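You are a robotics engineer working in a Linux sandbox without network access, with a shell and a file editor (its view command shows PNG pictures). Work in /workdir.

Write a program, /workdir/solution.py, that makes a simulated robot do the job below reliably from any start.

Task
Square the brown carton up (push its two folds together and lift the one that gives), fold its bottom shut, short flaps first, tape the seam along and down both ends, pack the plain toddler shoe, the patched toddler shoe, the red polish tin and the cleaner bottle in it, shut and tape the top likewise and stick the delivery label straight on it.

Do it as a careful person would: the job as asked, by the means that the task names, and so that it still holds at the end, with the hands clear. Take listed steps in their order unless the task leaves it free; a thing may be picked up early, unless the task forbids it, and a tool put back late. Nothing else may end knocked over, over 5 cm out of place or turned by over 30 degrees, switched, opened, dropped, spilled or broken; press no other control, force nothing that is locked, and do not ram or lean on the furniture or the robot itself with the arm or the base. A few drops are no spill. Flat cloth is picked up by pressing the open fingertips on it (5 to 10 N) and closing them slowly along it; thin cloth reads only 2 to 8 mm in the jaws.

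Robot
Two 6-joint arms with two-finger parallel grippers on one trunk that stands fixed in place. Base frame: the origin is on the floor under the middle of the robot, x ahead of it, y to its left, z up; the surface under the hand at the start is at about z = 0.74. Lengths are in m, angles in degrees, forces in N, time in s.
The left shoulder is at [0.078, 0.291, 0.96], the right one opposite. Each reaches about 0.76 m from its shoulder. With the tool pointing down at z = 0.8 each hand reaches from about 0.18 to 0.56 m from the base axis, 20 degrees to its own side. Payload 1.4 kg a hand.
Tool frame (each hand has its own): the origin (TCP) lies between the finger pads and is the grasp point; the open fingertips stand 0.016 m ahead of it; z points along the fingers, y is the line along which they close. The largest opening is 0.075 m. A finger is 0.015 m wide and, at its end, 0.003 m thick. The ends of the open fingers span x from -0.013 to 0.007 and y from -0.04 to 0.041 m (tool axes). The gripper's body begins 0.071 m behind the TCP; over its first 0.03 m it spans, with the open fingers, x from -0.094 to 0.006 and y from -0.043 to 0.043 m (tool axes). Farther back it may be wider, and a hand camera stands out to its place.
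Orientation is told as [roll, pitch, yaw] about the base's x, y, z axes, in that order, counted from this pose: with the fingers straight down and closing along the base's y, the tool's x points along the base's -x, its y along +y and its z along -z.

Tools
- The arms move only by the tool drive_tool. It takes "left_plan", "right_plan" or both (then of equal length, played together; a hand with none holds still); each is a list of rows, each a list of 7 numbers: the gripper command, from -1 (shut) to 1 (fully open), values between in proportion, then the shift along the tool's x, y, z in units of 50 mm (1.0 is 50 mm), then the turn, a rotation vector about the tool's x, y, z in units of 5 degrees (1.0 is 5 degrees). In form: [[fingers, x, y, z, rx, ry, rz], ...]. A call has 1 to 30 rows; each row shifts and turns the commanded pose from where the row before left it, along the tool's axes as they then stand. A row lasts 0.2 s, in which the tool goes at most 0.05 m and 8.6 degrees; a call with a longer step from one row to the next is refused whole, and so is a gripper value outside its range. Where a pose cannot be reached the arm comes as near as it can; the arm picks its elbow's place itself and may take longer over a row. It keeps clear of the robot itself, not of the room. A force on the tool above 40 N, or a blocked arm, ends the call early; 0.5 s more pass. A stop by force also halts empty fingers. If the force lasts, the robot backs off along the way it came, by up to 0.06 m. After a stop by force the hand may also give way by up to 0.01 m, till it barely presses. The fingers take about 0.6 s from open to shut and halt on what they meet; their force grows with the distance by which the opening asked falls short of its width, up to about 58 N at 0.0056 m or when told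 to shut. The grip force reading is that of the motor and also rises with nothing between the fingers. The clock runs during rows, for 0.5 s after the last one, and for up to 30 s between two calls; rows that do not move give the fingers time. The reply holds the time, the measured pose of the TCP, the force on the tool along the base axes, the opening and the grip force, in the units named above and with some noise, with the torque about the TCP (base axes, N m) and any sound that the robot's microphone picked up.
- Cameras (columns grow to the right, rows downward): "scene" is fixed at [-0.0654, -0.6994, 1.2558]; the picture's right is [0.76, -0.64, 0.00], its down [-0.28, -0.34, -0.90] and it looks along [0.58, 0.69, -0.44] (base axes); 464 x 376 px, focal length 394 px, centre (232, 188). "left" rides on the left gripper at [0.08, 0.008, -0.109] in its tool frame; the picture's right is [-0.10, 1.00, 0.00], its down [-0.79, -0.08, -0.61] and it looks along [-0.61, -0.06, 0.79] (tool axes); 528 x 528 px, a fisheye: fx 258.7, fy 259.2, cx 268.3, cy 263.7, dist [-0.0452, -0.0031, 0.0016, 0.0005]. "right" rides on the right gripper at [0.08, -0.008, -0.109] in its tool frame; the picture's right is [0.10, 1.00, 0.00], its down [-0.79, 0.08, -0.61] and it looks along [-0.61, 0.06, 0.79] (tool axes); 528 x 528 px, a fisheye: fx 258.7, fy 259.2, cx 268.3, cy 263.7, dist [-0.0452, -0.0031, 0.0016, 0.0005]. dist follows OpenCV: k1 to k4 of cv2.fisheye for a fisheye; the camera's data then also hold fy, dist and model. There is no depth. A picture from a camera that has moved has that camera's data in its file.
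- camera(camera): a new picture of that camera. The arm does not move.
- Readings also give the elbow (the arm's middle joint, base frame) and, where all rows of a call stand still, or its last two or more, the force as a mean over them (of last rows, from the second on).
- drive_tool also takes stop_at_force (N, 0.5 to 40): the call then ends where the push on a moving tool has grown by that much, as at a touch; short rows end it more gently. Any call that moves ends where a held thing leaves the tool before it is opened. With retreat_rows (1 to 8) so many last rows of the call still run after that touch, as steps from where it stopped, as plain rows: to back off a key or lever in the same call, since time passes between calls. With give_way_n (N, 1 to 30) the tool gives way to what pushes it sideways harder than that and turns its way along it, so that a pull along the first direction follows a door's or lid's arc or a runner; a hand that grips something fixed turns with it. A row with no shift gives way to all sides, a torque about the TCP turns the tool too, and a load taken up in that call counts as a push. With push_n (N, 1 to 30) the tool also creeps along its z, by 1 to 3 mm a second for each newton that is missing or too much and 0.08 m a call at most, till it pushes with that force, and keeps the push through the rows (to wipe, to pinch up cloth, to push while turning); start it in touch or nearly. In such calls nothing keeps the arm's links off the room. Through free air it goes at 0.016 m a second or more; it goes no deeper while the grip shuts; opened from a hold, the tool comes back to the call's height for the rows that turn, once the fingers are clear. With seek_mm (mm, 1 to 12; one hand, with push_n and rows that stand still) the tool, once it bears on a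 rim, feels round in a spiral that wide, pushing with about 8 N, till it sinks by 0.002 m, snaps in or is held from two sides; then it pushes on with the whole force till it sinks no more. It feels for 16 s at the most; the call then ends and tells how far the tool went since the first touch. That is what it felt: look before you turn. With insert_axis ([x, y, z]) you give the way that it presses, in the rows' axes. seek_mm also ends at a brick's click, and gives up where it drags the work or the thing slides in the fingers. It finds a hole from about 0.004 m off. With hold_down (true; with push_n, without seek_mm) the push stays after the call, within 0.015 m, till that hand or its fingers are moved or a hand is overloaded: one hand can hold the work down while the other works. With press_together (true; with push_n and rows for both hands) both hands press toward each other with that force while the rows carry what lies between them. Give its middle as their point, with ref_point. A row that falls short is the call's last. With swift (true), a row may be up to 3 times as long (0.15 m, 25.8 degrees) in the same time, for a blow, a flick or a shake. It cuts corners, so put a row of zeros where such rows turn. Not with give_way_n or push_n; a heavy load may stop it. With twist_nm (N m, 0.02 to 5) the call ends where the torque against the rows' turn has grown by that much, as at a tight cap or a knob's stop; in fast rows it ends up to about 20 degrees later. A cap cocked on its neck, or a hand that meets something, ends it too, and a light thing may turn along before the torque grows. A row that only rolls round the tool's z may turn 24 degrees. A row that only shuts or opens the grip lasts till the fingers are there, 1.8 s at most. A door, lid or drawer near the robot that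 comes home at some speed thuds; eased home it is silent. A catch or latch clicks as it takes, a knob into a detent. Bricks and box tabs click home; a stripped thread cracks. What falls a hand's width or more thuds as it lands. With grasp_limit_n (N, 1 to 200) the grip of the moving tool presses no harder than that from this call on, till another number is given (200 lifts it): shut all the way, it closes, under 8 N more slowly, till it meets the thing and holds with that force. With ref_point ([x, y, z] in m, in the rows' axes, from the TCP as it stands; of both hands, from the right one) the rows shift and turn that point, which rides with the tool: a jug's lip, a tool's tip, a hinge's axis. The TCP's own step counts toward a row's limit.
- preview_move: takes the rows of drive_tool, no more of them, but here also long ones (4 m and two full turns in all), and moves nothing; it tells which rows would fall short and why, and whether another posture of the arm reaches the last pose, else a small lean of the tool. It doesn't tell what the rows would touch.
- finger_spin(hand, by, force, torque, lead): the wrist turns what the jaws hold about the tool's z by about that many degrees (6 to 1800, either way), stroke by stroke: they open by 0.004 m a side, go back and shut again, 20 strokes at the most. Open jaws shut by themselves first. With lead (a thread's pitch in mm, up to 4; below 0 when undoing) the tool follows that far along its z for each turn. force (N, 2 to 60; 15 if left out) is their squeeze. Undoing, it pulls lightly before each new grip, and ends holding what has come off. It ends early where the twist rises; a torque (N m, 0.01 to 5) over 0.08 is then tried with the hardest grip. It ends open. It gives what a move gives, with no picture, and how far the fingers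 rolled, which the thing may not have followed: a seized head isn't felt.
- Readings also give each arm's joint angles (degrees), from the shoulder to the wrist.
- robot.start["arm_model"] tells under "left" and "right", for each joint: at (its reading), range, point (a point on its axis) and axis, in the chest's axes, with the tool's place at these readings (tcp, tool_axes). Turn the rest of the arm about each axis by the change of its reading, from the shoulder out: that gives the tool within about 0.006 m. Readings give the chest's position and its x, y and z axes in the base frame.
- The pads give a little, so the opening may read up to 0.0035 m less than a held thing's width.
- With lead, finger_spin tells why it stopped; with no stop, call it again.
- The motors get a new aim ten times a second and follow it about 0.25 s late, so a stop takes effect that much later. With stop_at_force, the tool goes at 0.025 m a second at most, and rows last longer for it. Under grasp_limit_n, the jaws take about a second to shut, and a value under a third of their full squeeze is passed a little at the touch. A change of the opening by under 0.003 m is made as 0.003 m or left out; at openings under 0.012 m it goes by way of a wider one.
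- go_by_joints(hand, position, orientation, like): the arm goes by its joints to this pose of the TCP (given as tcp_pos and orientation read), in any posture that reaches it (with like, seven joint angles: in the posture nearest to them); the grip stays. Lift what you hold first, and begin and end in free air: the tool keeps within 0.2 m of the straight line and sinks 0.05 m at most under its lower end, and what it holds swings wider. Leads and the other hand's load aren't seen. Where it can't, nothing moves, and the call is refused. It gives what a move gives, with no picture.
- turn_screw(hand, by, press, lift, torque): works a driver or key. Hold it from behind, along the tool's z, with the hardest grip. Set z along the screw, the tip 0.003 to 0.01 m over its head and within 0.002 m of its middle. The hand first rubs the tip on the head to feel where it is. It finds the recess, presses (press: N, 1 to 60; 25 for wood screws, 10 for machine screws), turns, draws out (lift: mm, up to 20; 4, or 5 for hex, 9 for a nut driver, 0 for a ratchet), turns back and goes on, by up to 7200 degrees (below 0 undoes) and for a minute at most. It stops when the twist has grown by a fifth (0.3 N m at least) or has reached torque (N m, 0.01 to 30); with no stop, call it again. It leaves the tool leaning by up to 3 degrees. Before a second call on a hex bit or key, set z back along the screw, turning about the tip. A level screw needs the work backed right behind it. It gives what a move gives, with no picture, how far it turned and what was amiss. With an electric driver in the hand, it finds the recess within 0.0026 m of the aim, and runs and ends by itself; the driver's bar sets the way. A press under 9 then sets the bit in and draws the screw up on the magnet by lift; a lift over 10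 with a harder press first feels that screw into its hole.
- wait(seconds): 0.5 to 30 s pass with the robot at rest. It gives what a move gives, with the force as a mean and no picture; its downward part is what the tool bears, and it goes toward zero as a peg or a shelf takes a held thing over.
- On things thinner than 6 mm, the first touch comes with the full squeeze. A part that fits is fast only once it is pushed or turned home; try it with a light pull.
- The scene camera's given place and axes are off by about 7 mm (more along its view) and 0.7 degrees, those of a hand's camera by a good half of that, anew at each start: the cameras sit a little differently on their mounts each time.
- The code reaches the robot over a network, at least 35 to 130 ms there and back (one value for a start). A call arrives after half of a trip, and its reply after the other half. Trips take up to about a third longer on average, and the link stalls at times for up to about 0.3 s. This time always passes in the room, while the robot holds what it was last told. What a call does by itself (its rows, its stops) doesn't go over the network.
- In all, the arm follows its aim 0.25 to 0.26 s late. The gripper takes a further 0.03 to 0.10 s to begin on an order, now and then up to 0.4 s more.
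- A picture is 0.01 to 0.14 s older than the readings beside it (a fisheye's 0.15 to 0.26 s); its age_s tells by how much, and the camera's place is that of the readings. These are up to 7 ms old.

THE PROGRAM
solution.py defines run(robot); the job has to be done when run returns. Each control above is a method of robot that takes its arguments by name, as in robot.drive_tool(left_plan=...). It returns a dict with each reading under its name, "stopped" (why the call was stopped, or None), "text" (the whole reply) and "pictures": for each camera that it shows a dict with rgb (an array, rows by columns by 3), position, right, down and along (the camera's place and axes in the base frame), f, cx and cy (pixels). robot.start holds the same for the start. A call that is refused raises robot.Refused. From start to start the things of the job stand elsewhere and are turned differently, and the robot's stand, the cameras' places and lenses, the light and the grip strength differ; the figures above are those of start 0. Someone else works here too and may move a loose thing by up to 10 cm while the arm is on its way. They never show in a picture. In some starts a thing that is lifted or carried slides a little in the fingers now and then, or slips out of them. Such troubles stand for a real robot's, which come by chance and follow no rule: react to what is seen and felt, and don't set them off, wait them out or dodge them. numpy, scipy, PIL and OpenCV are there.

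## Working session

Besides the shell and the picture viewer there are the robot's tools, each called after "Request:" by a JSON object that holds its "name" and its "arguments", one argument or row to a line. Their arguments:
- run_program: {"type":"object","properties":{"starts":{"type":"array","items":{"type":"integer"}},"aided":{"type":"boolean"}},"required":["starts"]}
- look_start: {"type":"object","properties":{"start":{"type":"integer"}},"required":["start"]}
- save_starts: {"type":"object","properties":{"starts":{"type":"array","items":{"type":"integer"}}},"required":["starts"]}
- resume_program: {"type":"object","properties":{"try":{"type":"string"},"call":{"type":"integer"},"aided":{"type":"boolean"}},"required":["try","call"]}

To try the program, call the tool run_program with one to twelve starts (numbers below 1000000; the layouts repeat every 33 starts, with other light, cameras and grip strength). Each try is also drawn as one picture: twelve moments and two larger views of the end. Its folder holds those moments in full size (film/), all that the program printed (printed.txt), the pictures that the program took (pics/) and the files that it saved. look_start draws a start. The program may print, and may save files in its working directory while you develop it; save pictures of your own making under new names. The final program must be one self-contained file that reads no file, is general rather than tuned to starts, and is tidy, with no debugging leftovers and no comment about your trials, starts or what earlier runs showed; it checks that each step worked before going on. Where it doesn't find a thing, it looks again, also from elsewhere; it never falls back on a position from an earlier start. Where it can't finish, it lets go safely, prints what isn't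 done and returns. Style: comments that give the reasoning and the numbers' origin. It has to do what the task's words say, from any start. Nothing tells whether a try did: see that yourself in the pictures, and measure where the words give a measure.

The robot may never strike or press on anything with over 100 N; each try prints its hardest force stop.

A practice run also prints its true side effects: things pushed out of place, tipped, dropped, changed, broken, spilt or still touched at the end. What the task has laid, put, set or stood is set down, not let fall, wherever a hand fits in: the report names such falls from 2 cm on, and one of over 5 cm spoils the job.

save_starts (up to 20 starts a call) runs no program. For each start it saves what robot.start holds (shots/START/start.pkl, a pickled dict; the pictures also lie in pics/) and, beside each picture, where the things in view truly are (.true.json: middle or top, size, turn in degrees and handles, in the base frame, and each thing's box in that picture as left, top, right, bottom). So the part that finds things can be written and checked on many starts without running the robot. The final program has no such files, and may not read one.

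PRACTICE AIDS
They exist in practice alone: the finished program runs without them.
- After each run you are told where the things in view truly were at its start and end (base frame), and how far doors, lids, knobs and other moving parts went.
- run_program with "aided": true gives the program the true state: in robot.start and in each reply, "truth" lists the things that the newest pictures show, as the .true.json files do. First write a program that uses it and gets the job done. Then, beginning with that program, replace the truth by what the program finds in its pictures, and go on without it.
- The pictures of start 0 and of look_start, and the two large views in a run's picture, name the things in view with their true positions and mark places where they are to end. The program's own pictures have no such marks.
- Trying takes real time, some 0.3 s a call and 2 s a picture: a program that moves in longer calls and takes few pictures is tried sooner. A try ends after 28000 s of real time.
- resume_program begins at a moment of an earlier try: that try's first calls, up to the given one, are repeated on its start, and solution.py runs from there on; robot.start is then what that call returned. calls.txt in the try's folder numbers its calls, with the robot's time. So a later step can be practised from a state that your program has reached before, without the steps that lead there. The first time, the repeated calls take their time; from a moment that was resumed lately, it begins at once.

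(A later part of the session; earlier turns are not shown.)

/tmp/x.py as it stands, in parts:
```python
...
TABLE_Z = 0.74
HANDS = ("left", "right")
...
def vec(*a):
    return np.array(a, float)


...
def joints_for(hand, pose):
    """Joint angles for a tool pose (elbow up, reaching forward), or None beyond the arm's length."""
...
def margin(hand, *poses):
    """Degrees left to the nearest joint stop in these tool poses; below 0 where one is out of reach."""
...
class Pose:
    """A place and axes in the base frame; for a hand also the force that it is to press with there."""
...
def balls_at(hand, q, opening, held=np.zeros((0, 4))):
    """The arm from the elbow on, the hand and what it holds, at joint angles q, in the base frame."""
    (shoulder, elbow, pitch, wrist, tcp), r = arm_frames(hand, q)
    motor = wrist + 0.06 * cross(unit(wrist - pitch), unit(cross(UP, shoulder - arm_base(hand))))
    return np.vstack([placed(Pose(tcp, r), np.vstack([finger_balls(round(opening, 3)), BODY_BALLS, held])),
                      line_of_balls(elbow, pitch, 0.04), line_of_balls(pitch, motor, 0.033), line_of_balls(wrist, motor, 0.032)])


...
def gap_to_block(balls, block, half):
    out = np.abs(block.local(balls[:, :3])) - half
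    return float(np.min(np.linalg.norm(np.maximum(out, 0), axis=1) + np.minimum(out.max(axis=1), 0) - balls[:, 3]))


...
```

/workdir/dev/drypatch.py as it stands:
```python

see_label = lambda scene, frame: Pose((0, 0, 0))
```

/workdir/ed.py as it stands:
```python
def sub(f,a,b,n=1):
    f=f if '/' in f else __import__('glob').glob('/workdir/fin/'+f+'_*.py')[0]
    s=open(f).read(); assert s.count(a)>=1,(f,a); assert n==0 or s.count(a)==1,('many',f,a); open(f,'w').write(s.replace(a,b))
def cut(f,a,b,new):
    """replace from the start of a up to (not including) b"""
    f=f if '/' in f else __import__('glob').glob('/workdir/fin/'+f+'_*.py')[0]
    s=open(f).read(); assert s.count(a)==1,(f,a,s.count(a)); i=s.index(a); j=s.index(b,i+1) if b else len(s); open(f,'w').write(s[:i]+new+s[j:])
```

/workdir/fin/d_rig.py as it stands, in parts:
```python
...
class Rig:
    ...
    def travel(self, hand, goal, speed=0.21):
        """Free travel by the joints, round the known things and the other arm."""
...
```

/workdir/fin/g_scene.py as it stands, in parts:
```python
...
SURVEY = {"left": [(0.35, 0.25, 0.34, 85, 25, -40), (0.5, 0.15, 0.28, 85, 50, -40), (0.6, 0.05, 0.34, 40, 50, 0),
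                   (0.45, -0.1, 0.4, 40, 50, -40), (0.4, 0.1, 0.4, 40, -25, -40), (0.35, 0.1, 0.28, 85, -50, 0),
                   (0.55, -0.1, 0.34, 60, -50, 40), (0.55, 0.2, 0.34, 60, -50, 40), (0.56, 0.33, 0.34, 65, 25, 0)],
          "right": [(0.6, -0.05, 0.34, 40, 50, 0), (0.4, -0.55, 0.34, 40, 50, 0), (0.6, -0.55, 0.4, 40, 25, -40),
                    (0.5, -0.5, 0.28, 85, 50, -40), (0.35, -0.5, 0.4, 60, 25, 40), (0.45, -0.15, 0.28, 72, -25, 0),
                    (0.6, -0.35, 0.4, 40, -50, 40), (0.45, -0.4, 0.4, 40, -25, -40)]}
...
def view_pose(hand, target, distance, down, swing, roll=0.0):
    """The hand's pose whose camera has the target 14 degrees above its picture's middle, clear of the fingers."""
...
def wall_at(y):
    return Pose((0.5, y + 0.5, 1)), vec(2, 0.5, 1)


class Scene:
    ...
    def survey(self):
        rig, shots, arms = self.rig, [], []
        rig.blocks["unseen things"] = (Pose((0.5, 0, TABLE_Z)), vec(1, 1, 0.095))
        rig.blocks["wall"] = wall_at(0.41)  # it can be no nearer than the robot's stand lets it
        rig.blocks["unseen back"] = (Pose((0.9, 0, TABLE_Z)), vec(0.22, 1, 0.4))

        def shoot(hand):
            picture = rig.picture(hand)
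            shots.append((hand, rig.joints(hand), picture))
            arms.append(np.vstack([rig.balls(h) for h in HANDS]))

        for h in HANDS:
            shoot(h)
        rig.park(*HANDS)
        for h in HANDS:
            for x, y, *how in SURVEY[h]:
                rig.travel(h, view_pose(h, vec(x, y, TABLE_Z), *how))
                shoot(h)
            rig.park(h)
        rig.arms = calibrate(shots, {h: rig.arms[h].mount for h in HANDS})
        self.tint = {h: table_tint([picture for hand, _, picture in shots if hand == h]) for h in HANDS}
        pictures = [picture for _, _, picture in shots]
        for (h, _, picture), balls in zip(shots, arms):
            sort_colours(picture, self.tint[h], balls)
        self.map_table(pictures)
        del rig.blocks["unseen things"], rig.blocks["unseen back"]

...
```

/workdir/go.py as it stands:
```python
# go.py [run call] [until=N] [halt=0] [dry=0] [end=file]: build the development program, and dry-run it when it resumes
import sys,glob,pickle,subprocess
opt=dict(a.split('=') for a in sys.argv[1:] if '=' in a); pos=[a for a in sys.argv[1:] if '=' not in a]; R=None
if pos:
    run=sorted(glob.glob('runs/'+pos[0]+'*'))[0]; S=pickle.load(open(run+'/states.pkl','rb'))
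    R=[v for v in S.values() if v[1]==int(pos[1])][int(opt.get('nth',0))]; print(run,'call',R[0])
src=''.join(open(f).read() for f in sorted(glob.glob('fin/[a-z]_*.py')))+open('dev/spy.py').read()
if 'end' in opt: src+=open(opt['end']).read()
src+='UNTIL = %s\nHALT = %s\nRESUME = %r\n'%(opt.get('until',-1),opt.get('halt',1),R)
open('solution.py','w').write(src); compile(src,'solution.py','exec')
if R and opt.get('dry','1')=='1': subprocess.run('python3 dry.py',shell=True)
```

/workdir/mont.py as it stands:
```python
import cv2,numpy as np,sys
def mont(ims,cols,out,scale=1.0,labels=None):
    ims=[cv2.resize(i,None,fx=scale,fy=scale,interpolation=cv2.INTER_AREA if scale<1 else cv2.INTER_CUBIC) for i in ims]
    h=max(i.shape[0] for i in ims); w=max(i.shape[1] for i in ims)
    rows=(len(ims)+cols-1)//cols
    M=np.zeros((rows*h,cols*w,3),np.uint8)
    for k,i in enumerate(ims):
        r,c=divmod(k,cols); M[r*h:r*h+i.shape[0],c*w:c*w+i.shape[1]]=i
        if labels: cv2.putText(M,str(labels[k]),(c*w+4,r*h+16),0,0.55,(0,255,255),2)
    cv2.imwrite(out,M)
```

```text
truly, parts that move: brown carton left bottom flap turns from 90 (shut) to 0 (open) degrees: 0 at the start, 0 to 0 on the way, 0 at the end; brown carton front bottom flap turns from 90 (shut) to 0 (open) degrees: 0 at the start, 0 to 0 on the way, 0 at the end; brown carton back bottom flap turns from 90 (shut) to 0 (open) degrees: 0 at the start, 0 to 0 on the way, 0 at the end; brown carton left wall turns from 90 (shut) to 0 (open) degrees: 2 at the start, 2 to 2 on the way, 2 at the end; brown carton right bottom flap turns from 90 (shut) to 0 (open) degrees: -0 at the start, -0 to -0 on the way, -0 at the end; brown carton back wall turns from 90 (shut) to 0 (open) degrees: 178 at the start, 178 to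 178 on the way, 178 at the end; brown carton right wall turns from 90 (shut) to 0 (open) degrees: 2 at the start, 2 to 2 on the way, 2 at the end; brown carton left top flap turns from 90 (shut) to 0 (open) degrees: 0 at the start, 0 to 0 on the way, 0 at the end
Trying to look round: the left hand cannot reach [0.51  0.294 0.941]
Trying to look round: the left hand cannot reach [0.51  0.294 0.941]
Trying to look round: the left hand cannot reach [0.51  0.294 0.941]
Trying to look round: the left hand cannot reach [0.51  0.294 0.941]
Not done: look round; put the tape gun aside; put the goods aside; slide the flat carton into reach; square the carton up; stand it bottom up; fold the short bottom flaps; bring it between the hands; fold the long bottom flaps; tape the bottom; tip the carton over; stand it upright; pack the plain shoe; pack the patched shoe; pack the tin; pack the bottle; bring the carton between the hands; fold the short top flaps; set it straight again; fold the long top flaps; tape the top; stick the label on; see that the label lies straight

start 29: the program ran to its end; ended at 168 s after 142 calls; force stops 0; side effects: none; picture: runs/105_start29/film.png
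truly, at the start (base frame, m): brown carton middle [0.483, -0.136, 0.742], turned -74.0 degrees; plain toddler shoe middle [0.384, 0.288, 0.761], turned 82.0 degrees; brown carton inside top [0.435, -0.15, 0.828], turned -74.0 degrees; patched toddler shoe middle [0.37, 0.109, 0.761], turned -95.0 degrees; red polish tin middle [0.512, 0.077, 0.752], turned -62.0 degrees; cleaner bottle middle [0.688, 0.015, 0.784], turned -162.0 degrees; delivery label middle [0.557, 0.272, 0.815], turned -96.0 degrees; brown carton left bottom flap middle [0.382, -0.128, 0.749], turned to 0.0 degrees (shut 90.0, open 0.0); brown carton front bottom flap middle [0.388, -0.163, 0.742], turned to 0.0 degrees (shut 90.0, open 0.0); brown carton left wall middle [0.473, -0.102, 0.749], turned to 2.0 degrees (shut 90.0, open 0.0); brown carton back bottom flap middle [0.435, -0.326, 0.752], turned to 0.0 degrees (shut 90.0, open 0.0); brown carton right bottom flap middle [0.449, -0.359, 0.745], turned to -0.0 degrees (shut 90.0, open 0.0); label feeder middle [0.583, 0.27, 0.777], turned -96.0 degrees; brown carton back wall middle [0.53, -0.299, 0.752], turned to 178.0 degrees (shut 90.0, open 0.0); brown carton left top flap middle [0.565, -0.076, 0.749], turned to 0.0 degrees (shut 90.0, open 0.0); brown carton front top flap middle [0.578, -0.108, 0.742], turned to 0.0 degrees (shut 90.0, open 0.0)
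truly, at the end (base frame, m): brown carton middle [0.483, -0.136, 0.742], turned -74.0 degrees; plain toddler shoe middle [0.384, 0.288, 0.761], turned 82.0 degrees; brown carton inside top [0.435, -0.15, 0.828], turned -74.0 degrees; patched toddler shoe middle [0.37, 0.109, 0.761], turned -95.0 degrees; red polish tin middle [0.512, 0.077, 0.752], turned -62.0 degrees; cleaner bottle middle [0.688, 0.015, 0.784], turned -162.0 degrees; delivery label middle [0.557, 0.272, 0.815], turned -96.0 degrees; brown carton back bottom flap middle [0.435, -0.326, 0.752], turned to 0.0 degrees (shut 90.0, open 0.0); brown carton right bottom flap middle [0.449, -0.359, 0.745], turned to -0.0 degrees (shut 90.0, open 0.0); label feeder middle [0.583, 0.27, 0.777], turned -96.0 degrees
truly, parts that move: brown carton left bottom flap turns from 90 (shut) to 0 (open) degrees: 0 at the start, 0 to 0 on the way, 0 at the end; brown carton front bottom flap turns from 90 (shut) to 0 (open) degrees: 0 at the start, 0 to 0 on the way, 0 at the end; brown carton left wall turns from 90 (shut) to 0 (open) degrees: 2 at the start, 2 to 2 on the way, 2 at the end; brown carton back bottom flap turns from 90 (shut) to 0 (open) degrees: 0 at the start, 0 to 0 on the way, 0 at the end; brown carton right bottom flap turns from 90 (shut) to 0 (open) degrees: -0 at the start, -0 to -0 on the way, -0 at the end; brown carton back wall turns from 90 (shut) to 0 (open) degrees: 178 at the start, 178 to 178 on the way, 178 at the end; brown carton left top flap turns from 90 (shut) to 0 (open) degrees: 0 at the start, 0 to 0 on the way, 0 at the end; brown carton front top flap turns from 90 (shut) to 0 (open) degrees: 0 at the start, 0 to 0 on the way, 0 at the end
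Trying to look round: the left hand cannot reach [0.51  0.294 0.941]
Trying to look round: the left hand cannot reach [0.51  0.294 0.941]
Trying to look round: the left hand cannot reach [0.51  0.294 0.941]
Trying to look round: the left hand cannot reach [0.51  0.294 0.941]
Not done: look round; put the tape gun aside; put the goods aside; slide the flat carton into reach; square the carton up; stand it bottom up; fold the short bottom flaps; bring it between the hands; fold the long bottom flaps; tape the bottom; tip the carton over; stand it upright; pack the plain shoe; pack the patched shoe; pack the tin; pack the bottle; bring the carton between the hands; fold the short top flaps; set it straight again; fold the long top flaps; tape the top; stick the label on; see that the label lies straight

start 30: the program ran to its end; ended at 152 s after 142 calls; force stops 0; side effects: none; picture: runs/105_start30/film.png
truly, at the start (base frame, m): brown carton middle [0.49, -0.038, 0.742], turned -74.0 degrees; plain toddler shoe middle [0.471, 0.313, 0.761], turned -102.0 degrees; brown carton inside top [0.442, -0.051, 0.828], turned -74.0 degrees; patched toddler shoe middle [0.467, 0.16, 0.761], turned -98.0 degrees; red polish tin middle [0.675, 0.086, 0.752], turned -117.0 degrees; cleaner bottle middle [0.561, 0.399, 0.784], turned -156.0 degrees; delivery label middle [0.614, 0.29, 0.815], turned -85.0 degrees; brown carton left bottom flap middle [0.389, -0.03, 0.749], turned to 0.0 degrees (shut 90.0, open 0.0); brown carton front bottom flap middle [0.395, -0.065, 0.742], turned to 0.0 degrees (shut 90.0, open 0.0); brown carton left wall middle [0.48, -0.004, 0.749], turned to 2.0 degrees (shut 90.0, open 0.0); brown carton back bottom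 flap middle [0.442, -0.228, 0.752], turned to 0.0 degrees (shut 90.0, open 0.0); brown carton right bottom flap middle [0.455, -0.261, 0.745], turned to -0.0 degrees (shut 90.0, open 0.0); brown carton back wall middle [0.537, -0.201, 0.752], turned to 178.0 degrees (shut 90.0, open 0.0); brown carton left top flap middle [0.571, 0.022, 0.749], turned to 0.0 degrees (shut 90.0, open 0.0); brown carton right wall middle [0.547, -0.235, 0.745], turned to 2.0 degrees (shut 90.0, open 0.0); brown carton front top flap middle [0.585, -0.01, 0.742], turned to 0.0 degrees (shut 90.0, open 0.0)
truly, at the end (base frame, m): brown carton middle [0.49, -0.038, 0.742], turned -74.0 degrees; plain toddler shoe middle [0.471, 0.313, 0.761], turned -102.0 degrees; brown carton inside top [0.442, -0.051, 0.828], turned -74.0 degrees; patched toddler shoe middle [0.467, 0.16, 0.761], turned -98.0 degrees; red polish tin middle [0.675, 0.086, 0.752], turned -117.0 degrees; cleaner bottle middle [0.561, 0.399, 0.784], turned -156.0 degrees; delivery label middle [0.614, 0.29, 0.815], turned -85.0 degrees; brown carton back bottom flap middle [0.442, -0.228, 0.752], turned to 0.0 degrees (shut 90.0, open 0.0); brown carton right bottom flap middle [0.455, -0.261, 0.745], turned to -0.0 degrees (shut 90.0, open 0.0)
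truly, parts that move: brown carton left bottom flap turns from 90 (shut) to 0 (open) degrees: 0 at the start, 0 to 0 on the way, 0 at the end; brown carton front bottom flap turns from 90 (shut) to 0 (open) degrees: 0 at the start, 0 to 0 on the way, 0 at the end; brown carton left wall turns from 90 (shut) to 0 (open) degrees: 2 at the start, 2 to 2 on the way, 2 at the end; brown carton back bottom flap turns from 90 (shut) to 0 (open) degrees: 0 at the start, 0 to 0 on the way, 0 at the end; brown carton right bottom flap turns from 90 (shut) to 0 (open) degrees: -0 at the start, -0 to -0 on the way, -0 at the end; brown carton back wall turns from 90 (shut) to 0 (open) degrees: 178 at the start, 178 to 178 on the way, 178 at the end; brown carton left top flap turns from 90 (shut) to 0 (open) degrees: 0 at the start, 0 to 0 on the way, 0 at the end; brown carton right wall turns from 90 (shut) to 0 (open) degrees: 2 at the start, 2 to 2 on the way, 2 at the end
Trying to look round: the left hand cannot reach [0.51  0.294 0.941]
Trying to look round: the left hand cannot reach [0.51  0.294 0.941]
Trying to look round: the left hand cannot reach [0.51  0.294 0.941]
Trying to look round: the left hand cannot reach [0.51  0.294 0.941]
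Not done: look round; put the tape gun aside; put the goods aside; slide the flat carton into reach; square the carton up; stand it bottom up; fold the short bottom flaps; bring it between the hands; fold the long bottom flaps; tape the bottom; tip the carton over; stand it upright; pack the plain shoe; pack the patched shoe; pack the tin; pack the bottle; bring the carton between the hands; fold the short top flaps; set it straight again; fold the long top flaps; tape the top; stick the label on; see that the label lies straight

start 31: the program ran to its end; ended at 160 s after 142 calls; force stops 0; side effects: none; picture: runs/105_start31/film.png
truly, at the start (base frame, m): brown carton middle [0.311, -0.137, 0.742], turned -71.0 degrees; plain toddler shoe middle [0.294, 0.234, 0.761], turned 50.0 degrees; brown carton inside top [0.264, -0.153, 0.828], turned -71.0 degrees; patched toddler shoe middle [0.328, 0.074, 0.761], turned -92.0 degrees; red polish tin middle [0.499, -0.016, 0.752], turned 160.0 degrees; cleaner bottle middle [0.596, 0.079, 0.784], turned -68.0 degrees; delivery label middle [0.458, 0.184, 0.815], turned -94.0 degrees; brown carton left wall middle [0.299, -0.104, 0.749], turned to 2.0 degrees (shut 90.0, open 0.0); brown carton left bottom flap middle [0.21, -0.135, 0.749], turned to 0.0 degrees (shut 90.0, open 0.0); brown carton front bottom flap middle [0.218, -0.169, 0.742], turned to 0.0 degrees (shut 90.0, open 0.0); brown carton left top flap middle [0.389, -0.073, 0.749], turned to 0.0 degrees (shut 90.0, open 0.0); brown carton front top flap middle [0.404, -0.105, 0.742], turned to 0.0 degrees (shut 90.0, open 0.0); brown carton back wall middle [0.366, -0.298, 0.752], turned to 178.0 degrees (shut 90.0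, open 0.0); brown carton back bottom flap middle [0.273, -0.33, 0.752], turned to 0.0 degrees (shut 90.0, open 0.0); brown carton back top flap middle [0.46, -0.265, 0.752], turned to 0.0 degrees (shut 90.0, open 0.0); brown carton right wall middle [0.378, -0.331, 0.745], turned to 2.0 degrees (shut 90.0, open 0.0)
truly, at the end (base frame, m): plain toddler shoe middle [0.294, 0.234, 0.761], turned 50.0 degrees; brown carton inside top [0.264, -0.153, 0.828], turned -71.0 degrees; patched toddler shoe middle [0.328, 0.074, 0.761], turned -92.0 degrees; red polish tin middle [0.499, -0.016, 0.752], turned 160.0 degrees; cleaner bottle middle [0.596, 0.079, 0.784], turned -68.0 degrees; delivery label middle [0.458, 0.184, 0.815], turned -94.0 degrees; brown carton back wall middle [0.366, -0.298, 0.752], turned to 178.0 degrees (shut 90.0, open 0.0); brown carton right wall middle [0.378, -0.331, 0.745], turned to 2.0 degrees (shut 90.0, open 0.0); brown carton back bottom flap middle [0.273, -0.33, 0.752], turned to 0.0 degrees (shut 90.0, open 0.0); brown carton right bottom flap middle [0.288, -0.362, 0.745], turned to -0.0 degrees (shut 90.0, open 0.0); brown carton back top flap middle [0.46, -0.265, 0.752], turned to 0.0 degrees (shut 90.0, open 0.0); label feeder middle [0.484, 0.182, 0.777], turned -94.0 degrees; brown carton right top flap middle [0.468, -0.3, 0.745], turned to -0.0 degrees (shut 90.0, open 0.0); red tape gun middle [0.446, -0.547, 0.769], turned 33.0 degrees
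truly, parts that move: brown carton left wall turns from 90 (shut) to 0 (open) degrees: 2 at the start, 2 to 2 on the way, 2 at the end; brown carton left bottom flap turns from 90 (shut) to 0 (open) degrees: 0 at the start, 0 to 0 on the way, 0 at the end; brown carton front bottom flap turns from 90 (shut) to 0 (open) degrees: 0 at the start, 0 to 0 on the way, 0 at the end; brown carton left top flap turns from 90 (shut) to 0 (open) degrees: 0 at the start, 0 to 0 on the way, 0 at the end; brown carton front top flap turns from 90 (shut) to 0 (open) degrees: 0 at the start, 0 to 0 on the way, 0 at the end; brown carton back wall turns from 90 (shut) to 0 (open) degrees: 178 at the start, 178 to 178 on the way, 178 at the end; brown carton back bottom flap turns from 90 (shut) to 0 (open) degrees: 0 at the start, 0 to 0 on the way, 0 at the end; brown carton back top flap turns from 90 (shut) to 0 (open) degrees: 0 at the start, 0 to 0 on the way, 0 at the end
Trying to look round: the left hand cannot reach [0.51  0.294 0.941]
Trying to look round: the left hand cannot reach [0.51  0.294 0.941]
Trying to look round: the left hand cannot reach [0.51  0.294 0.941]
Trying to look round: the left hand cannot reach [0.51  0.294 0.941]
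Not done: look round; put the tape gun aside; put the goods aside; slide the flat carton into reach; square the carton up; stand it bottom up; fold the short bottom flaps; bring it between the hands; fold the long bottom flaps; tape the bottom; tip the carton over; stand it upright; pack the plain shoe; pack the patched shoe; pack the tin; pack the bottle; bring the carton between the hands; fold the short top flaps; set it straight again; fold the long top flaps; tape the top; stick the label on; see that the label lies straight

start 32: the program ran to its end; ended at 158 s after 142 calls; force stops 0; side effects: none; picture: runs/105_start32/film.png
truly, at the start (base frame, m): plain toddler shoe middle [0.311, 0.214, 0.761], turned -81.0 degrees; brown carton inside top [0.428, -0.154, 0.828], turned -93.0 degrees; patched toddler shoe middle [0.344, 0.099, 0.761], turned -91.0 degrees; red polish tin middle [0.515, 0.06, 0.752], turned -110.0 degrees; cleaner bottle middle [0.615, 0.015, 0.784], turned -71.0 degrees; delivery label middle [0.524, 0.23, 0.815], turned -57.0 degrees; brown carton left bottom flap middle [0.385, -0.117, 0.749], turned to 0.0 degrees (shut 90.0, open 0.0); brown carton front bottom flap middle [0.379, -0.152, 0.742], turned to 0.0 degrees (shut 90.0, open 0.0); brown carton left wall middle [0.48, -0.122, 0.749], turned to 2.0 degrees (shut 90.0, open 0.0); brown carton back bottom flap middle [0.37, -0.321, 0.752], turned to 0.0 degrees (shut 90.0, open 0.0); brown carton right bottom flap middle [0.372, -0.356, 0.745], turned to -0.0 degrees (shut 90.0, open 0.0); brown carton back wall middle [0.469, -0.326, 0.752], turned to 178.0 degrees (shut 90.0, open 0.0); label feeder middle [0.546, 0.244, 0.777], turned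 -57.0 degrees; brown carton left top flap middle [0.575, -0.127, 0.749], turned to 0.0 degrees (shut 90.0, open 0.0); brown carton right wall middle [0.467, -0.362, 0.745], turned to 2.0 degrees (shut 90.0, open 0.0)
truly, at the end (base frame, m): brown carton middle [0.478, -0.157, 0.742], turned -93.0 degrees; plain toddler shoe middle [0.311, 0.214, 0.761], turned -81.0 degrees; brown carton inside top [0.428, -0.154, 0.828], turned -93.0 degrees; patched toddler shoe middle [0.344, 0.099, 0.761], turned -91.0 degrees; red polish tin middle [0.515, 0.06, 0.752], turned -110.0 degrees; cleaner bottle middle [0.615, 0.015, 0.784], turned -71.0 degrees; delivery label middle [0.524, 0.23, 0.815], turned -57.0 degrees; brown carton back bottom flap middle [0.37, -0.321, 0.752], turned to 0.0 degrees (shut 90.0, open 0.0); brown carton right bottom flap middle [0.372, -0.356, 0.745], turned to -0.0 degrees (shut 90.0, open 0.0); brown carton back wall middle [0.469, -0.326, 0.752], turned to 178.0 degrees (shut 90.0, open 0.0); brown carton right wall middle [0.467, -0.362, 0.745], turned to 2.0 degrees (shut 90.0, open 0.0); label feeder middle [0.546, 0.244, 0.777], turned -57.0 degrees
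truly, parts that move: brown carton left bottom flap turns from 90 (shut) to 0 (open) degrees: 0 at the start, 0 to 0 on the way, 0 at the end; brown carton front bottom flap turns from 90 (shut) to 0 (open) degrees: 0 at the start, 0 to 0 on the way, 0 at the end; brown carton left wall turns from 90 (shut) to 0 (open) degrees: 2 at the start, 2 to 2 on the way, 2 at the end; brown carton back bottom flap turns from 90 (shut) to 0 (open) degrees: 0 at the start, 0 to 0 on the way, 0 at the end; brown carton right bottom flap turns from 90 (shut) to 0 (open) degrees: -0 at the start, -0 to -0 on the way, -0 at the end; brown carton back wall turns from 90 (shut) to 0 (open) degrees: 178 at the start, 178 to 178 on the way, 178 at the end; brown carton left top flap turns from 90 (shut) to 0 (open) degrees: 0 at the start, 0 to 0 on the way, 0 at the end; brown carton right wall turns from 90 (shut) to 0 (open) degrees: 2 at the start, 2 to 2 on the way, 2 at the end
Trying to look round: the left hand cannot reach [0.51  0.294 0.941]
Trying to look round: the left hand cannot reach [0.51  0.294 0.941]
Trying to look round: the left hand cannot reach [0.51  0.294 0.941]
Trying to look round: the left hand cannot reach [0.51  0.294 0.941]
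Not done: look round; put the tape gun aside; put the goods aside; slide the flat carton into reach; square the carton up; stand it bottom up; fold the short bottom flaps; bring it between the hands; fold the long bottom flaps; tape the bottom; tip the carton over; stand it upright; pack the plain shoe; pack the patched shoe; pack the tin; pack the bottle; bring the carton between the hands; fold the short top flaps; set it straight again; fold the long top flaps; tape the top; stick the label on; see that the label lies straight

start 24: the program ran to its end; ended at 163 s after 142 calls; force stops 0; side effects: none; picture: runs/105_start24/film.png
truly, at the start (base frame, m): brown carton middle [0.363, -0.149, 0.742], turned -90.0 degrees; plain toddler shoe middle [0.257, 0.205, 0.761], turned -22.0 degrees; brown carton inside top [0.313, -0.149, 0.828], turned -90.0 degrees; patched toddler shoe middle [0.367, 0.192, 0.761], turned 11.0 degrees; red polish tin middle [0.448, 0.038, 0.752], turned 34.0 degrees; cleaner bottle middle [0.606, 0.052, 0.784], turned -81.0 degrees; delivery label middle [0.515, 0.185, 0.815], turned -90.0 degrees; brown carton left bottom flap middle [0.268, -0.114, 0.749], turned to 0.0 degrees (shut 90.0, open 0.0); brown carton front bottom flap middle [0.264, -0.149, 0.742], turned to 0.0 degrees (shut 90.0, open 0.0); brown carton left wall middle [0.363, -0.114, 0.749], turned to 2.0 degrees (shut 90.0, open 0.0); brown carton left top flap middle [0.458, -0.114, 0.749], turned to 0.0 degrees (shut 90.0, open 0.0); brown carton back bottom flap middle [0.264, -0.319, 0.752], turned to 0.0 degrees (shut 90.0, open 0.0); brown carton front top flap middle [0.462, -0.149, 0.742], turned to 0.0 degrees (shut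 90.0, open 0.0); brown carton back wall middle [0.363, -0.319, 0.752], turned to 178.0 degrees (shut 90.0, open 0.0); brown carton right bottom flap middle [0.268, -0.354, 0.745], turned to -0.0 degrees (shut 90.0, open 0.0); brown carton right wall middle [0.363, -0.354, 0.745], turned to 2.0 degrees (shut 90.0, open 0.0)
truly, at the end (base frame, m): brown carton middle [0.363, -0.149, 0.742], turned -90.0 degrees; plain toddler shoe middle [0.257, 0.205, 0.761], turned -22.0 degrees; brown carton inside top [0.313, -0.149, 0.828], turned -90.0 degrees; patched toddler shoe middle [0.367, 0.192, 0.761], turned 11.0 degrees; red polish tin middle [0.448, 0.038, 0.752], turned 34.0 degrees; cleaner bottle middle [0.606, 0.052, 0.784], turned -81.0 degrees; delivery label middle [0.515, 0.185, 0.815], turned -90.0 degrees; brown carton back wall middle [0.363, -0.319, 0.752], turned to 178.0 degrees (shut 90.0, open 0.0); brown carton right wall middle [0.363, -0.354, 0.745], turned to 2.0 degrees (shut 90.0, open 0.0); brown carton back top flap middle [0.462, -0.319, 0.752], turned to 0.0 degrees (shut 90.0, open 0.0); brown carton back bottom flap middle [0.264, -0.319, 0.752], turned to 0.0 degrees (shut 90.0, open 0.0); brown carton right top flap middle [0.458, -0.354, 0.745], turned to -0.0 degrees (shut 90.0, open 0.0); brown carton right bottom flap middle [0.268, -0.354, 0.745], turned to -0.0 degrees (shut 90.0, open 0.0); red tape gun middle [0.419, -0.541, 0.769], turned 10.0 degrees
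truly, parts that move: brown carton left bottom flap turns from 90 (shut) to 0 (open) degrees: 0 at the start, 0 to 0 on the way, 0 at the end; brown carton front bottom flap turns from 90 (shut) to 0 (open) degrees: 0 at the start, 0 to 0 on the way, 0 at the end; brown carton left wall turns from 90 (shut) to 0 (open) degrees: 2 at the start, 2 to 2 on the way, 2 at the end; brown carton left top flap turns from 90 (shut) to 0 (open) degrees: 0 at the start, 0 to 0 on the way, 0 at the end; brown carton back bottom flap turns from 90 (shut) to 0 (open) degrees: 0 at the start, 0 to 0 on the way, 0 at the end; brown carton front top flap turns from 90 (shut) to 0 (open) degrees: 0 at the start, 0 to 0 on the way, 0 at the end; brown carton back wall turns from 90 (shut) to 0 (open) degrees: 178 at the start, 178 to 178 on the way, 178 at the end; brown carton right bottom flap turns from 90 (shut) to 0 (open) degrees: -0 at the start, -0 to -0 on the way, -0 at the end
Trying to look round: the left hand cannot reach [0.51  0.294 0.941]
Trying to look round: the left hand cannot reach [0.51  0.294 0.941]
Trying to look round: the left hand cannot reach [0.51  0.294 0.941]
Trying to look round: the left hand cannot reach [0.51  0.294 0.941]
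Not done: look round; put the tape gun aside; put the goods aside; slide the flat carton into reach; square the carton up; stand it bottom up; fold the short bottom flaps; bring it between the hands; fold the long bottom flaps; tape the bottom; tip the carton over; stand it upright; pack the plain shoe; pack the patched shoe; pack the tin; pack the bottle; bring the carton between the hands; fold the short top flaps; set it straight again; fold the long top flaps; tape the top; stick the label on; see that the label lies straight

start 9: the program ran to its end; ended at 152 s after 142 calls; force stops 0; side effects: none; picture: runs/105_start9/film.png
truly, at the start (base frame, m): brown carton middle [0.437, -0.041, 0.742], turned -88.0 degrees; plain toddler shoe middle [0.451, 0.336, 0.761], turned -3.0 degrees; brown carton inside top [0.388, -0.042, 0.828], turned -88.0 degrees; patched toddler shoe middle [0.395, 0.17, 0.761], turned -102.0 degrees; red polish tin middle [0.725, 0.22, 0.752], turned 131.0 degrees; cleaner bottle middle [0.557, 0.181, 0.784], turned 89.0 degrees; delivery label middle [0.543, 0.321, 0.815], turned -83.0 degrees; brown carton left bottom flap middle [0.341, -0.008, 0.749], turned to 0.0 degrees (shut 90.0, open 0.0); brown carton front bottom flap middle [0.339, -0.044, 0.742], turned to 0.0 degrees (shut 90.0, open 0.0); brown carton left wall middle [0.436, -0.006, 0.749], turned to 2.0 degrees (shut 90.0, open 0.0); brown carton back bottom flap middle [0.343, -0.213, 0.752], turned to 0.0 degrees (shut 90.0, open 0.0); brown carton right bottom flap middle [0.348, -0.248, 0.745], turned to -0.0 degrees (shut 90.0, open 0.0); brown carton back wall middle [0.442, -0.211, 0.752], turned to 178.0 degrees (shut 90.0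, open 0.0); brown carton left top flap middle [0.531, -0.003, 0.749], turned to 0.0 degrees (shut 90.0, open 0.0); brown carton right wall middle [0.443, -0.246, 0.745], turned to 2.0 degrees (shut 90.0, open 0.0); brown carton front top flap middle [0.536, -0.038, 0.742], turned to 0.0 degrees (shut 90.0, open 0.0)
truly, at the end (base frame, m): brown carton middle [0.437, -0.041, 0.742], turned -88.0 degrees; plain toddler shoe middle [0.451, 0.336, 0.761], turned -3.0 degrees; brown carton inside top [0.388, -0.042, 0.828], turned -88.0 degrees; patched toddler shoe middle [0.395, 0.17, 0.761], turned -102.0 degrees; red polish tin middle [0.725, 0.22, 0.752], turned 131.0 degrees; cleaner bottle middle [0.557, 0.181, 0.784], turned 89.0 degrees; delivery label middle [0.543, 0.321, 0.815], turned -83.0 degrees; label feeder middle [0.569, 0.324, 0.777], turned -83.0 degrees; brown carton right bottom flap middle [0.348, -0.248, 0.745], turned to -0.0 degrees (shut 90.0, open 0.0); brown carton back bottom flap middle [0.343, -0.213, 0.752], turned to 0.0 degrees (shut 90.0, open 0.0); brown carton right wall middle [0.443, -0.246, 0.745], turned to 2.0 degrees (shut 90.0, open 0.0); brown carton back wall middle [0.442, -0.211, 0.752], turned to 178.0 degrees (shut 90.0, open 0.0)
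truly, parts that move: brown carton left bottom flap turns from 90 (shut) to 0 (open) degrees: 0 at the start, 0 to 0 on the way, 0 at the end; brown carton front bottom flap turns from 90 (shut) to 0 (open) degrees: 0 at the start, 0 to 0 on the way, 0 at the end; brown carton left wall turns from 90 (shut) to 0 (open) degrees: 2 at the start, 2 to 2 on the way, 2 at the end; brown carton back bottom flap turns from 90 (shut) to 0 (open) degrees: 0 at the start, 0 to 0 on the way, 0 at the end; brown carton right bottom flap turns from 90 (shut) to 0 (open) degrees: -0 at the start, -0 to -0 on the way, -0 at the end; brown carton back wall turns from 90 (shut) to 0 (open) degrees: 178 at the start, 178 to 178 on the way, 178 at the end; brown carton left top flap turns from 90 (shut) to 0 (open) degrees: 0 at the start, 0 to 0 on the way, 0 at the end; brown carton right wall turns from 90 (shut) to 0 (open) degrees: 2 at the start, 2 to 2 on the way, 2 at the end
Trying to look round: the left hand cannot reach [0.51  0.294 0.941]
Trying to look round: the left hand cannot reach [0.51  0.294 0.941]
Trying to look round: the left hand cannot reach [0.51  0.294 0.941]
Trying to look round: the left hand cannot reach [0.51  0.294 0.941]
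Not done: look round; put the tape gun aside; put the goods aside; slide the flat carton into reach; square the carton up; stand it bottom up; fold the short bottom flaps; bring it between the hands; fold the long bottom flaps; tape the bottom; tip the carton over; stand it upright; pack the plain shoe; pack the patched shoe; pack the tin; pack the bottle; bring the carton between the hands; fold the short top flaps; set it straight again; fold the long top flaps; tape the top; stick the label on; see that the label lies straight

start 21: the program ran to its end; ended at 154 s after 142 calls; force stops 0; side effects: none; picture: runs/105_start21/film.png
truly, at the start (base frame, m): brown carton middle [0.485, -0.061, 0.742], turned -77.0 degrees; plain toddler shoe middle [0.532, 0.259, 0.761], turned 151.0 degrees; brown carton inside top [0.437, -0.072, 0.828], turned -77.0 degrees; patched toddler shoe middle [0.43, 0.127, 0.761], turned -94.0 degrees; red polish tin middle [0.561, 0.135, 0.752], turned -93.0 degrees; cleaner bottle middle [0.704, 0.004, 0.784], turned 91.0 degrees; delivery label middle [0.696, 0.203, 0.815], turned -66.0 degrees; brown carton front bottom flap middle [0.389, -0.084, 0.742], turned to 0.0 degrees (shut 90.0, open 0.0); brown carton left bottom flap middle [0.385, -0.049, 0.749], turned to 0.0 degrees (shut 90.0, open 0.0); brown carton back bottom flap middle [0.429, -0.249, 0.752], turned to 0.0 degrees (shut 90.0, open 0.0); brown carton left wall middle [0.477, -0.026, 0.749], turned to 2.0 degrees (shut 90.0, open 0.0); brown carton right bottom flap middle [0.441, -0.282, 0.745], turned to -0.0 degrees (shut 90.0, open 0.0); brown carton back wall middle [0.525, -0.226, 0.752], turned to 178.0 degrees (shut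 90.0, open 0.0); brown carton right wall middle [0.533, -0.26, 0.745], turned to 2.0 degrees (shut 90.0, open 0.0); brown carton left top flap middle [0.569, -0.004, 0.749], turned to 0.0 degrees (shut 90.0, open 0.0); brown carton front top flap middle [0.581, -0.038, 0.742], turned to 0.0 degrees (shut 90.0, open 0.0)
truly, at the end (base frame, m): brown carton middle [0.485, -0.061, 0.742], turned -77.0 degrees; plain toddler shoe middle [0.532, 0.259, 0.761], turned 151.0 degrees; brown carton inside top [0.437, -0.072, 0.828], turned -77.0 degrees; patched toddler shoe middle [0.43, 0.127, 0.761], turned -94.0 degrees; red polish tin middle [0.561, 0.135, 0.752], turned -93.0 degrees; cleaner bottle middle [0.704, 0.004, 0.784], turned 91.0 degrees; delivery label middle [0.696, 0.203, 0.815], turned -66.0 degrees; brown carton back bottom flap middle [0.429, -0.249, 0.752], turned to 0.0 degrees (shut 90.0, open 0.0); brown carton right bottom flap middle [0.441, -0.282, 0.745], turned to -0.0 degrees (shut 90.0, open 0.0)
truly, parts that move: brown carton front bottom flap turns from 90 (shut) to 0 (open) degrees: 0 at the start, 0 to 0 on the way, 0 at the end; brown carton left bottom flap turns from 90 (shut) to 0 (open) degrees: 0 at the start, 0 to 0 on the way, 0 at the end; brown carton back bottom flap turns from 90 (shut) to 0 (open) degrees: 0 at the start, 0 to 0 on the way, 0 at the end; brown carton left wall turns from 90 (shut) to 0 (open) degrees: 2 at the start, 2 to 2 on the way, 2 at the end; brown carton right bottom flap turns from 90 (shut) to 0 (open) degrees: -0 at the start, -0 to -0 on the way, -0 at the end; brown carton back wall turns from 90 (shut) to 0 (open) degrees: 178 at the start, 178 to 178 on the way, 178 at the end; brown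 carton right wall turns from 90 (shut) to 0 (open) degrees: 2 at the start, 2 to 2 on the way, 2 at the end; brown carton left top flap turns from 90 (shut) to 0 (open) degrees: 0 at the start, 0 to 0 on the way, 0 at the end
Trying to look round: the left hand cannot reach [0.51  0.294 0.941]
Trying to look round: the left hand cannot reach [0.51  0.294 0.941]
Trying to look round: the left hand cannot reach [0.51  0.294 0.941]
Trying to look round: the left hand cannot reach [0.51  0.294 0.941]
Not done: look round; put the tape gun aside; put the goods aside; slide the flat carton into reach; square the carton up; stand it bottom up; fold the short bottom flaps; bring it between the hands; fold the long bottom flaps; tape the bottom; tip the carton over; stand it upright; pack the plain shoe; pack the patched shoe; pack the tin; pack the bottle; bring the carton between the hands; fold the short top flaps; set it straight again; fold the long top flaps; tape the top; stick the label on; see that the label lies straight

start 3: the program ran to its end; ended at 157 s after 142 calls; force stops 0; side effects: none; picture: runs/105_start3/film.png
truly, at the start (base frame, m): brown carton middle [0.362, -0.032, 0.742], turned -62.0 degrees; plain toddler shoe middle [0.4, 0.362, 0.761], turned 168.0 degrees; brown carton inside top [0.318, -0.054, 0.828], turned -62.0 degrees; patched toddler shoe middle [0.335, 0.174, 0.761], turned -91.0 degrees; red polish tin middle [0.54, 0.156, 0.752], turned -107.0 degrees; cleaner bottle middle [0.636, 0.057, 0.784], turned 96.0 degrees; delivery label middle [0.498, 0.285, 0.815], turned -96.0 degrees; brown carton left bottom flap middle [0.262, -0.044, 0.749], turned to 0.0 degrees (shut 90.0, open 0.0); brown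 carton front bottom flap middle [0.275, -0.077, 0.742], turned to 0.0 degrees (shut 90.0, open 0.0); brown carton left wall middle [0.346, 0.0, 0.749], turned to 2.0 degrees (shut 90.0, open 0.0); brown carton left top flap middle [0.43, 0.044, 0.749], turned to 0.0 degrees (shut 90.0, open 0.0); brown carton back bottom flap middle [0.353, -0.228, 0.752], turned to 0.0 degrees (shut 90.0, open 0.0); brown carton front top flap middle [0.45, 0.014, 0.742], turned to 0.0 degrees (shut 90.0, open 0.0); brown carton back wall middle [0.441, -0.182, 0.752], turned to 178.0 degrees (shut 90.0, open 0.0); brown carton right bottom flap middle [0.373, -0.257, 0.745], turned to -0.0 degrees (shut 90.0, open 0.0); brown carton right wall middle [0.457, -0.213, 0.745], turned to 2.0 degrees (shut 90.0, open 0.0)
truly, at the end (base frame, m): plain toddler shoe middle [0.4, 0.362, 0.761], turned 168.0 degrees; brown carton inside top [0.318, -0.054, 0.828], turned -62.0 degrees; patched toddler shoe middle [0.335, 0.174, 0.761], turned -91.0 degrees; red polish tin middle [0.54, 0.156, 0.752], turned -107.0 degrees; cleaner bottle middle [0.636, 0.057, 0.784], turned 96.0 degrees; delivery label middle [0.498, 0.285, 0.815], turned -96.0 degrees; label feeder middle [0.523, 0.282, 0.777], turned -96.0 degrees; brown carton right bottom flap middle [0.373, -0.257, 0.745], turned to -0.0 degrees (shut 90.0, open 0.0); brown carton back bottom flap middle [0.353, -0.228, 0.752], turned to 0.0 degrees (shut 90.0, open 0.0)
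truly, parts that move: brown carton left bottom flap turns from 90 (shut) to 0 (open) degrees: 0 at the start, 0 to 0 on the way, 0 at the end; brown carton front bottom flap turns from 90 (shut) to 0 (open) degrees: 0 at the start, 0 to 0 on the way, 0 at the end; brown carton left wall turns from 90 (shut) to 0 (open) degrees: 2 at the start, 2 to 2 on the way, 2 at the end; brown carton left top flap turns from 90 (shut) to 0 (open) degrees: 0 at the start, 0 to 0 on the way, 0 at the end; brown carton back bottom flap turns from 90 (shut) to 0 (open) degrees: 0 at the start, 0 to 0 on the way, 0 at the end; brown carton front top flap turns from 90 (shut) to 0 (open) degrees: 0 at the start, 0 to 0 on the way, 0 at the end; brown carton back wall turns from 90 (shut) to 0 (open) degrees: 178 at the start, 178 to 178 on the way, 178 at the end; brown carton right bottom flap turns from 90 (shut) to 0 (open) degrees: -0 at the start, -0 to -0 on the way, -0 at the end
Trying to look round: the left hand cannot reach [0.51  0.294 0.941]
Trying to look round: the left hand cannot reach [0.51  0.294 0.941]
Trying to look round: the left hand cannot reach [0.51  0.294 0.941]
Trying to look round: the left hand cannot reach [0.51  0.294 0.941]
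Not done: look round; put the tape gun aside; put the goods aside; slide the flat carton into reach; square the carton up; stand it bottom up; fold the short bottom flaps; bring it between the hands; fold the long bottom flaps; tape the bottom; tip the carton over; stand it upright; pack the plain shoe; pack the patched shoe; pack the tin; pack the bottle; bring the carton between the hands; fold the short top flaps; set it straight again; fold the long top flaps; tape the top; stick the label on; see that the label lies straight
```

```bash
cd /workdir && cat > /tmp/t.py <<'E'
import sys; sys.path.insert(0,'/workdir')
from kept import *
for h in HANDS:
    print(h,[round(margin(h,view_pose(h,vec(x,y,TABLE_Z),*how))) for x,y,*how in SURVEY[h]])
out=[]
for x,y,d,down,sw,roll in itertools.product((.56,.6),(.3,.33),(.3,.34,.4),(45,52,60,68),(-25,0,25),(0,)):
    p=view_pose('left',vec(x,y,TABLE_Z),d,down,sw,roll); m=margin('left',p)
    if m>10:
        b=balls_at('left',joints_for('left',p),.075,np.zeros((0,4)))
        g=min(gap_to_block(b,*wall_at(.41)),gap_to_block(b,Pose((0.5, 0, TABLE_Z)), vec(1, 1, 0.095)),gap_to_block(b,Pose((0.9, 0, TABLE_Z)), vec(0.22, 1, 0.4)))
        if g>.02: out.append((down,x,y,d,sw,round(m),round(g,3)))
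for o in sorted(out)[::-1][:14]: print(o)
E
python3 /tmp/t.py; cat dry.py | head -60
```

```text
left [10, 15, 8, 19, 26, 8, 10, 31, -8]
right [15, 38, 48, 15, 9, 10, 18, 27]
(60, 0.56, 0.33, 0.34, 25, 12, 0.033)
(60, 0.56, 0.33, 0.34, 0, 15, 0.025)
(60, 0.56, 0.33, 0.3, 25, 16, 0.024)
(60, 0.56, 0.33, 0.3, 0, 19, 0.024)
(60, 0.56, 0.3, 0.34, 25, 12, 0.062)
(60, 0.56, 0.3, 0.34, 0, 15, 0.054)
(60, 0.56, 0.3, 0.34, -25, 14, 0.024)
(60, 0.56, 0.3, 0.3, 25, 16, 0.05)
(60, 0.56, 0.3, 0.3, 0, 19, 0.05)
(60, 0.56, 0.3, 0.3, -25, 18, 0.033)
(52, 0.6, 0.33, 0.4, 25, 17, 0.067)
(52, 0.6, 0.33, 0.4, 0, 23, 0.029)
(52, 0.6, 0.33, 0.34, 25, 22, 0.05)
(52, 0.6, 0.33, 0.34, 0, 26, 0.027)
# dry run of solution.py against an ideal robot, with the perception taken out: dry.py [state files or run dirs]
import pickle,sys,os,glob,time,numpy as np
src=open('/workdir/solution.py').read(); start0=pickle.load(open('/workdir/shots/0/start.pkl','rb'))
for m in ("the fingertips have slipped off a fold","the fold has not risen with the fingers","the strip of tape is not whole","the carton does not stand firm against the roller","the long flaps have not gone down"): src=src.replace('raise Trouble("%s")'%m,'pass')
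src=src.replace('if not rig.heard["rip"]:','if 0:').replace('if up < lid - 0.006:','if beyond > 0:')
def one(R,tag,full=True):
    os.makedirs('/tmp/dry/'+tag,exist_ok=True); os.chdir('/tmp/dry/'+tag); t0=time.time()
    ns={}; exec(compile(src,'/workdir/solution.py','exec'),ns); g=type('G',(),{})(); g.__dict__=ns
    if R: ns['RESUME']=R
    ns['DRY']=ns['HALT']=True; ns['print']=lambda *a,**k: (print(*a,**k) if k else None); ns.pop('dev_end',None)
    old=g.unflat(pickle.loads(g.zlib.decompress(ns['RESUME'][2])))
    class Fake:
        class Refused(Exception): pass
        def __init__(s): s.r=dict(start0,text='',stopped=None,truth=None); s.P=dict(old.rig.aim); s.show(); s.start=s.r
        def show(s):
            for h in g.HANDS: s.r[h+'_tcp_pos']=s.P[h].p; s.r[h+'_orientation']=g.to_rpy(s.P[h].r)
            return s.r
        def camera(s,**k): return s.r
        def wait(s,**k): return s.r
        def go_by_joints(s,**k): return s.r
        def drive_tool(s,**k):
            s.r=dict(s.r)
            for h in g.HANDS:
                for row in k.get(h+'_plan',[]):
                    row=np.array(row); assert np.linalg.norm(row[1:4])<=1 and np.linalg.norm(row[4:])<=8.6/5,row
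                    s.P[h]=s.P[h]@g.Pose(row[1:4]*0.05,g.Rotation.from_rotvec(np.radians(row[4:]*5)).as_matrix()); s.r[h+'_opening']=(row[0]+1)*0.0375
            return s.show()
    g.Scene.look=lambda s,h: None; g.Scene.search=lambda s,n,p: s.put(n,s.places[n]) or True; g.Scene.fit_carton=lambda s,p,c,*a,**k: (c,1.0)
    ns['seen_in_carton']=lambda *a: True; ns['check_gun']=ns['check_grip']=ns['check_flap']=lambda *a: None; ns['feel_table']=lambda *a: 0.0
    exec(open('/workdir/dev/drypatch.py').read(),ns)
    cmd=g.Rig._command; over={}
    def command(s,h,goal):
        q=s.arms[h].readings(goal)
        if q is not None:
            o=max(np.max(g.JOINT_LO-q),np.max(q-g.JOINT_HI))
            if o>0: k=list(ns['STATES'].values())[-1][1]; over[k,h[0]]=max(over.get((k,h[0]),0),round(o,1))
        return cmd(s,h,goal)
    g.Rig._command=command
    play=g.Rig._play; near={}
    def _play(s,aims,o):
        r=play(s,aims,o); gap=g.gap_between(*[s.balls(h) for h in g.HANDS])
        if gap<0.012: k=list(ns['STATES'].values())[-1][1]; near[k]=min(near.get(k,99),round(1000*gap))
        return r
    g.Rig._play=_play
    try: g.run(Fake())
    except Exception: import traceback; traceback.print_exc(limit=-3)
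    L=open('log.txt').read().split('\n'); step='';low=[]
    for l in L:
        if l.startswith('=='): step=l.split()[1]
        if l.startswith('   best') and float(l.split()[-1])<0.5: low.append(step+':'+l[8:])
        if l.startswith('TROUBLE'): low.append(step+':'+l)
    print(tag,'dry to step',step,'%.0fs'%(time.time()-t0),'over',' '.join('%d%s:%g'%(*k,v) for k,v in over.items()),'near',near,'|'.join(low),flush=True)
if __name__=='__main__':
    if len(sys.argv)==1: one(None,'resume')
    for f in sys.argv[1:]:
        f=os.path.join('/workdir',f); S=pickle.load(open(f if f.endswith('.pkl') else f+'/states.pkl','rb'))
        one([v for v in S.values() if v[1]==1][0],os.path.basename(f).replace('.pkl',''))
```

```bash
cd /workdir && python3 - <<'E'
from ed import *
sub('g','(0.56, 0.33, 0.34, 65, 25, 0)','(0.56, 0.3, 0.3, 60, 25, 0)')
sub('g','''                rig.travel(h, view_pose(h, vec(x, y, TABLE_Z), *how))
                shoot(h)
''','''                with contextlib.suppress(Trouble):  # one view less does no harm
                    rig.travel(h, view_pose(h, vec(x, y, TABLE_Z), *how))
                    shoot(h)
''')
E
python3 /tmp/t.py | head -2; python3 go.py halt=0
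```

```text
left [10, 15, 8, 19, 26, 8, 10, 31, 16]
right [15, 38, 48, 15, 9, 10, 18, 27]
```

Request:
{"name": "run_program", "arguments": {
  "starts": [26],
  "aided": true
}}

```text
start 26: the program ran to its end; ended at 1514 s after 888 calls; force stops 0; side effects: none; picture: runs/106_start26/film.png
truly, at the start (base frame, m): plain toddler shoe middle [0.453, 0.263, 0.761], turned 113.0 degrees; brown carton inside top [0.441, -0.073, 0.828], turned -96.0 degrees; patched toddler shoe middle [0.448, 0.147, 0.761], turned -105.0 degrees; red polish tin middle [0.589, 0.124, 0.752], turned -74.0 degrees; cleaner bottle middle [0.707, 0.147, 0.784], turned 70.0 degrees; delivery label middle [0.603, 0.283, 0.815], turned -105.0 degrees; brown carton left bottom flap middle [0.399, -0.034, 0.749], turned to 0.0 degrees (shut 90.0, open 0.0); brown carton front bottom flap middle [0.392, -0.069, 0.742], turned to 0.0 degrees (shut 90.0, open 0.0); brown carton back bottom flap middle [0.375, -0.238, 0.752], turned to 0.0 degrees (shut 90.0, open 0.0); brown carton left wall middle [0.494, -0.043, 0.749], turned to 2.0 degrees (shut 90.0, open 0.0); brown carton right bottom flap middle [0.376, -0.273, 0.745], turned to -0.0 degrees (shut 90.0, open 0.0); brown carton back wall middle [0.474, -0.247, 0.752], turned to 178.0 degrees (shut 90.0, open 0.0); brown carton right wall middle [0.47, -0.282, 0.745], turned to 2.0 degrees (shut 90.0, open 0.0); brown carton left top flap middle [0.588, -0.052, 0.749], turned to 0.0 degrees (shut 90.0, open 0.0); brown carton front top flap middle [0.589, -0.088, 0.742], turned to 0.0 degrees (shut 90.0, open 0.0); label feeder middle [0.628, 0.276, 0.777], turned -105.0 degrees
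truly, at the end (base frame, m): brown carton middle [0.492, -0.049, 0.797], turned -46.0 degrees; delivery label middle [0.398, -0.135, 0.855], turned -134.0 degrees; brown carton back top flap middle [0.395, -0.137, 0.853], turned to 90.2 degrees (shut 90.0, open 0.0); brown carton right top flap middle [0.484, -0.164, 0.847], turned to 92.5 degrees (shut 90.0, open 0.0); brown carton back wall middle [0.364, -0.167, 0.797], turned to 88.6 degrees (shut 90.0, open 0.0); brown carton front top flap middle [0.461, -0.079, 0.853], turned to 90.3 degrees (shut 90.0, open 0.0); brown carton right wall middle [0.513, -0.196, 0.797], turned to 91.4 degrees (shut 90.0, open 0.0)
truly, parts that move: brown carton left bottom flap turns from 90 (shut) to 0 (open) degrees: 0 at the start, 0 to 153.8 on the way, 89.9 at the end; brown carton front bottom flap turns from 90 (shut) to 0 (open) degrees: 0 at the start, -2.1 to 90.3 on the way, 90 at the end; brown carton back bottom flap turns from 90 (shut) to 0 (open) degrees: 0 at the start, -10.2 to 90.3 on the way, 90 at the end; brown carton left wall turns from 90 (shut) to 0 (open) degrees: 2 at the start, 2 to 135 on the way, 91.4 at the end; brown carton right bottom flap turns from 90 (shut) to 0 (open) degrees: -0 at the start, -0 to 145.2 on the way, 89.8 at the end; brown carton back wall turns from 90 (shut) to 0 (open) degrees: 178 at the start, 45 to 178 on the way, 88.6 at the end; brown carton right wall turns from 90 (shut) to 0 (open) degrees: 2 at the start, 2 to 135 on the way, 91.4 at the end; brown carton left top flap turns from 90 (shut) to 0 (open) degrees: 0 at the start, 0 to 145.9 on the way, 90 at the end
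Trying to pack the tin: a move was stopped: stopped in row 1 (left hand): the held thing left the tool; the commanded pose is now the measured one
Trying to tape the top: the strip of tape is not whole
```

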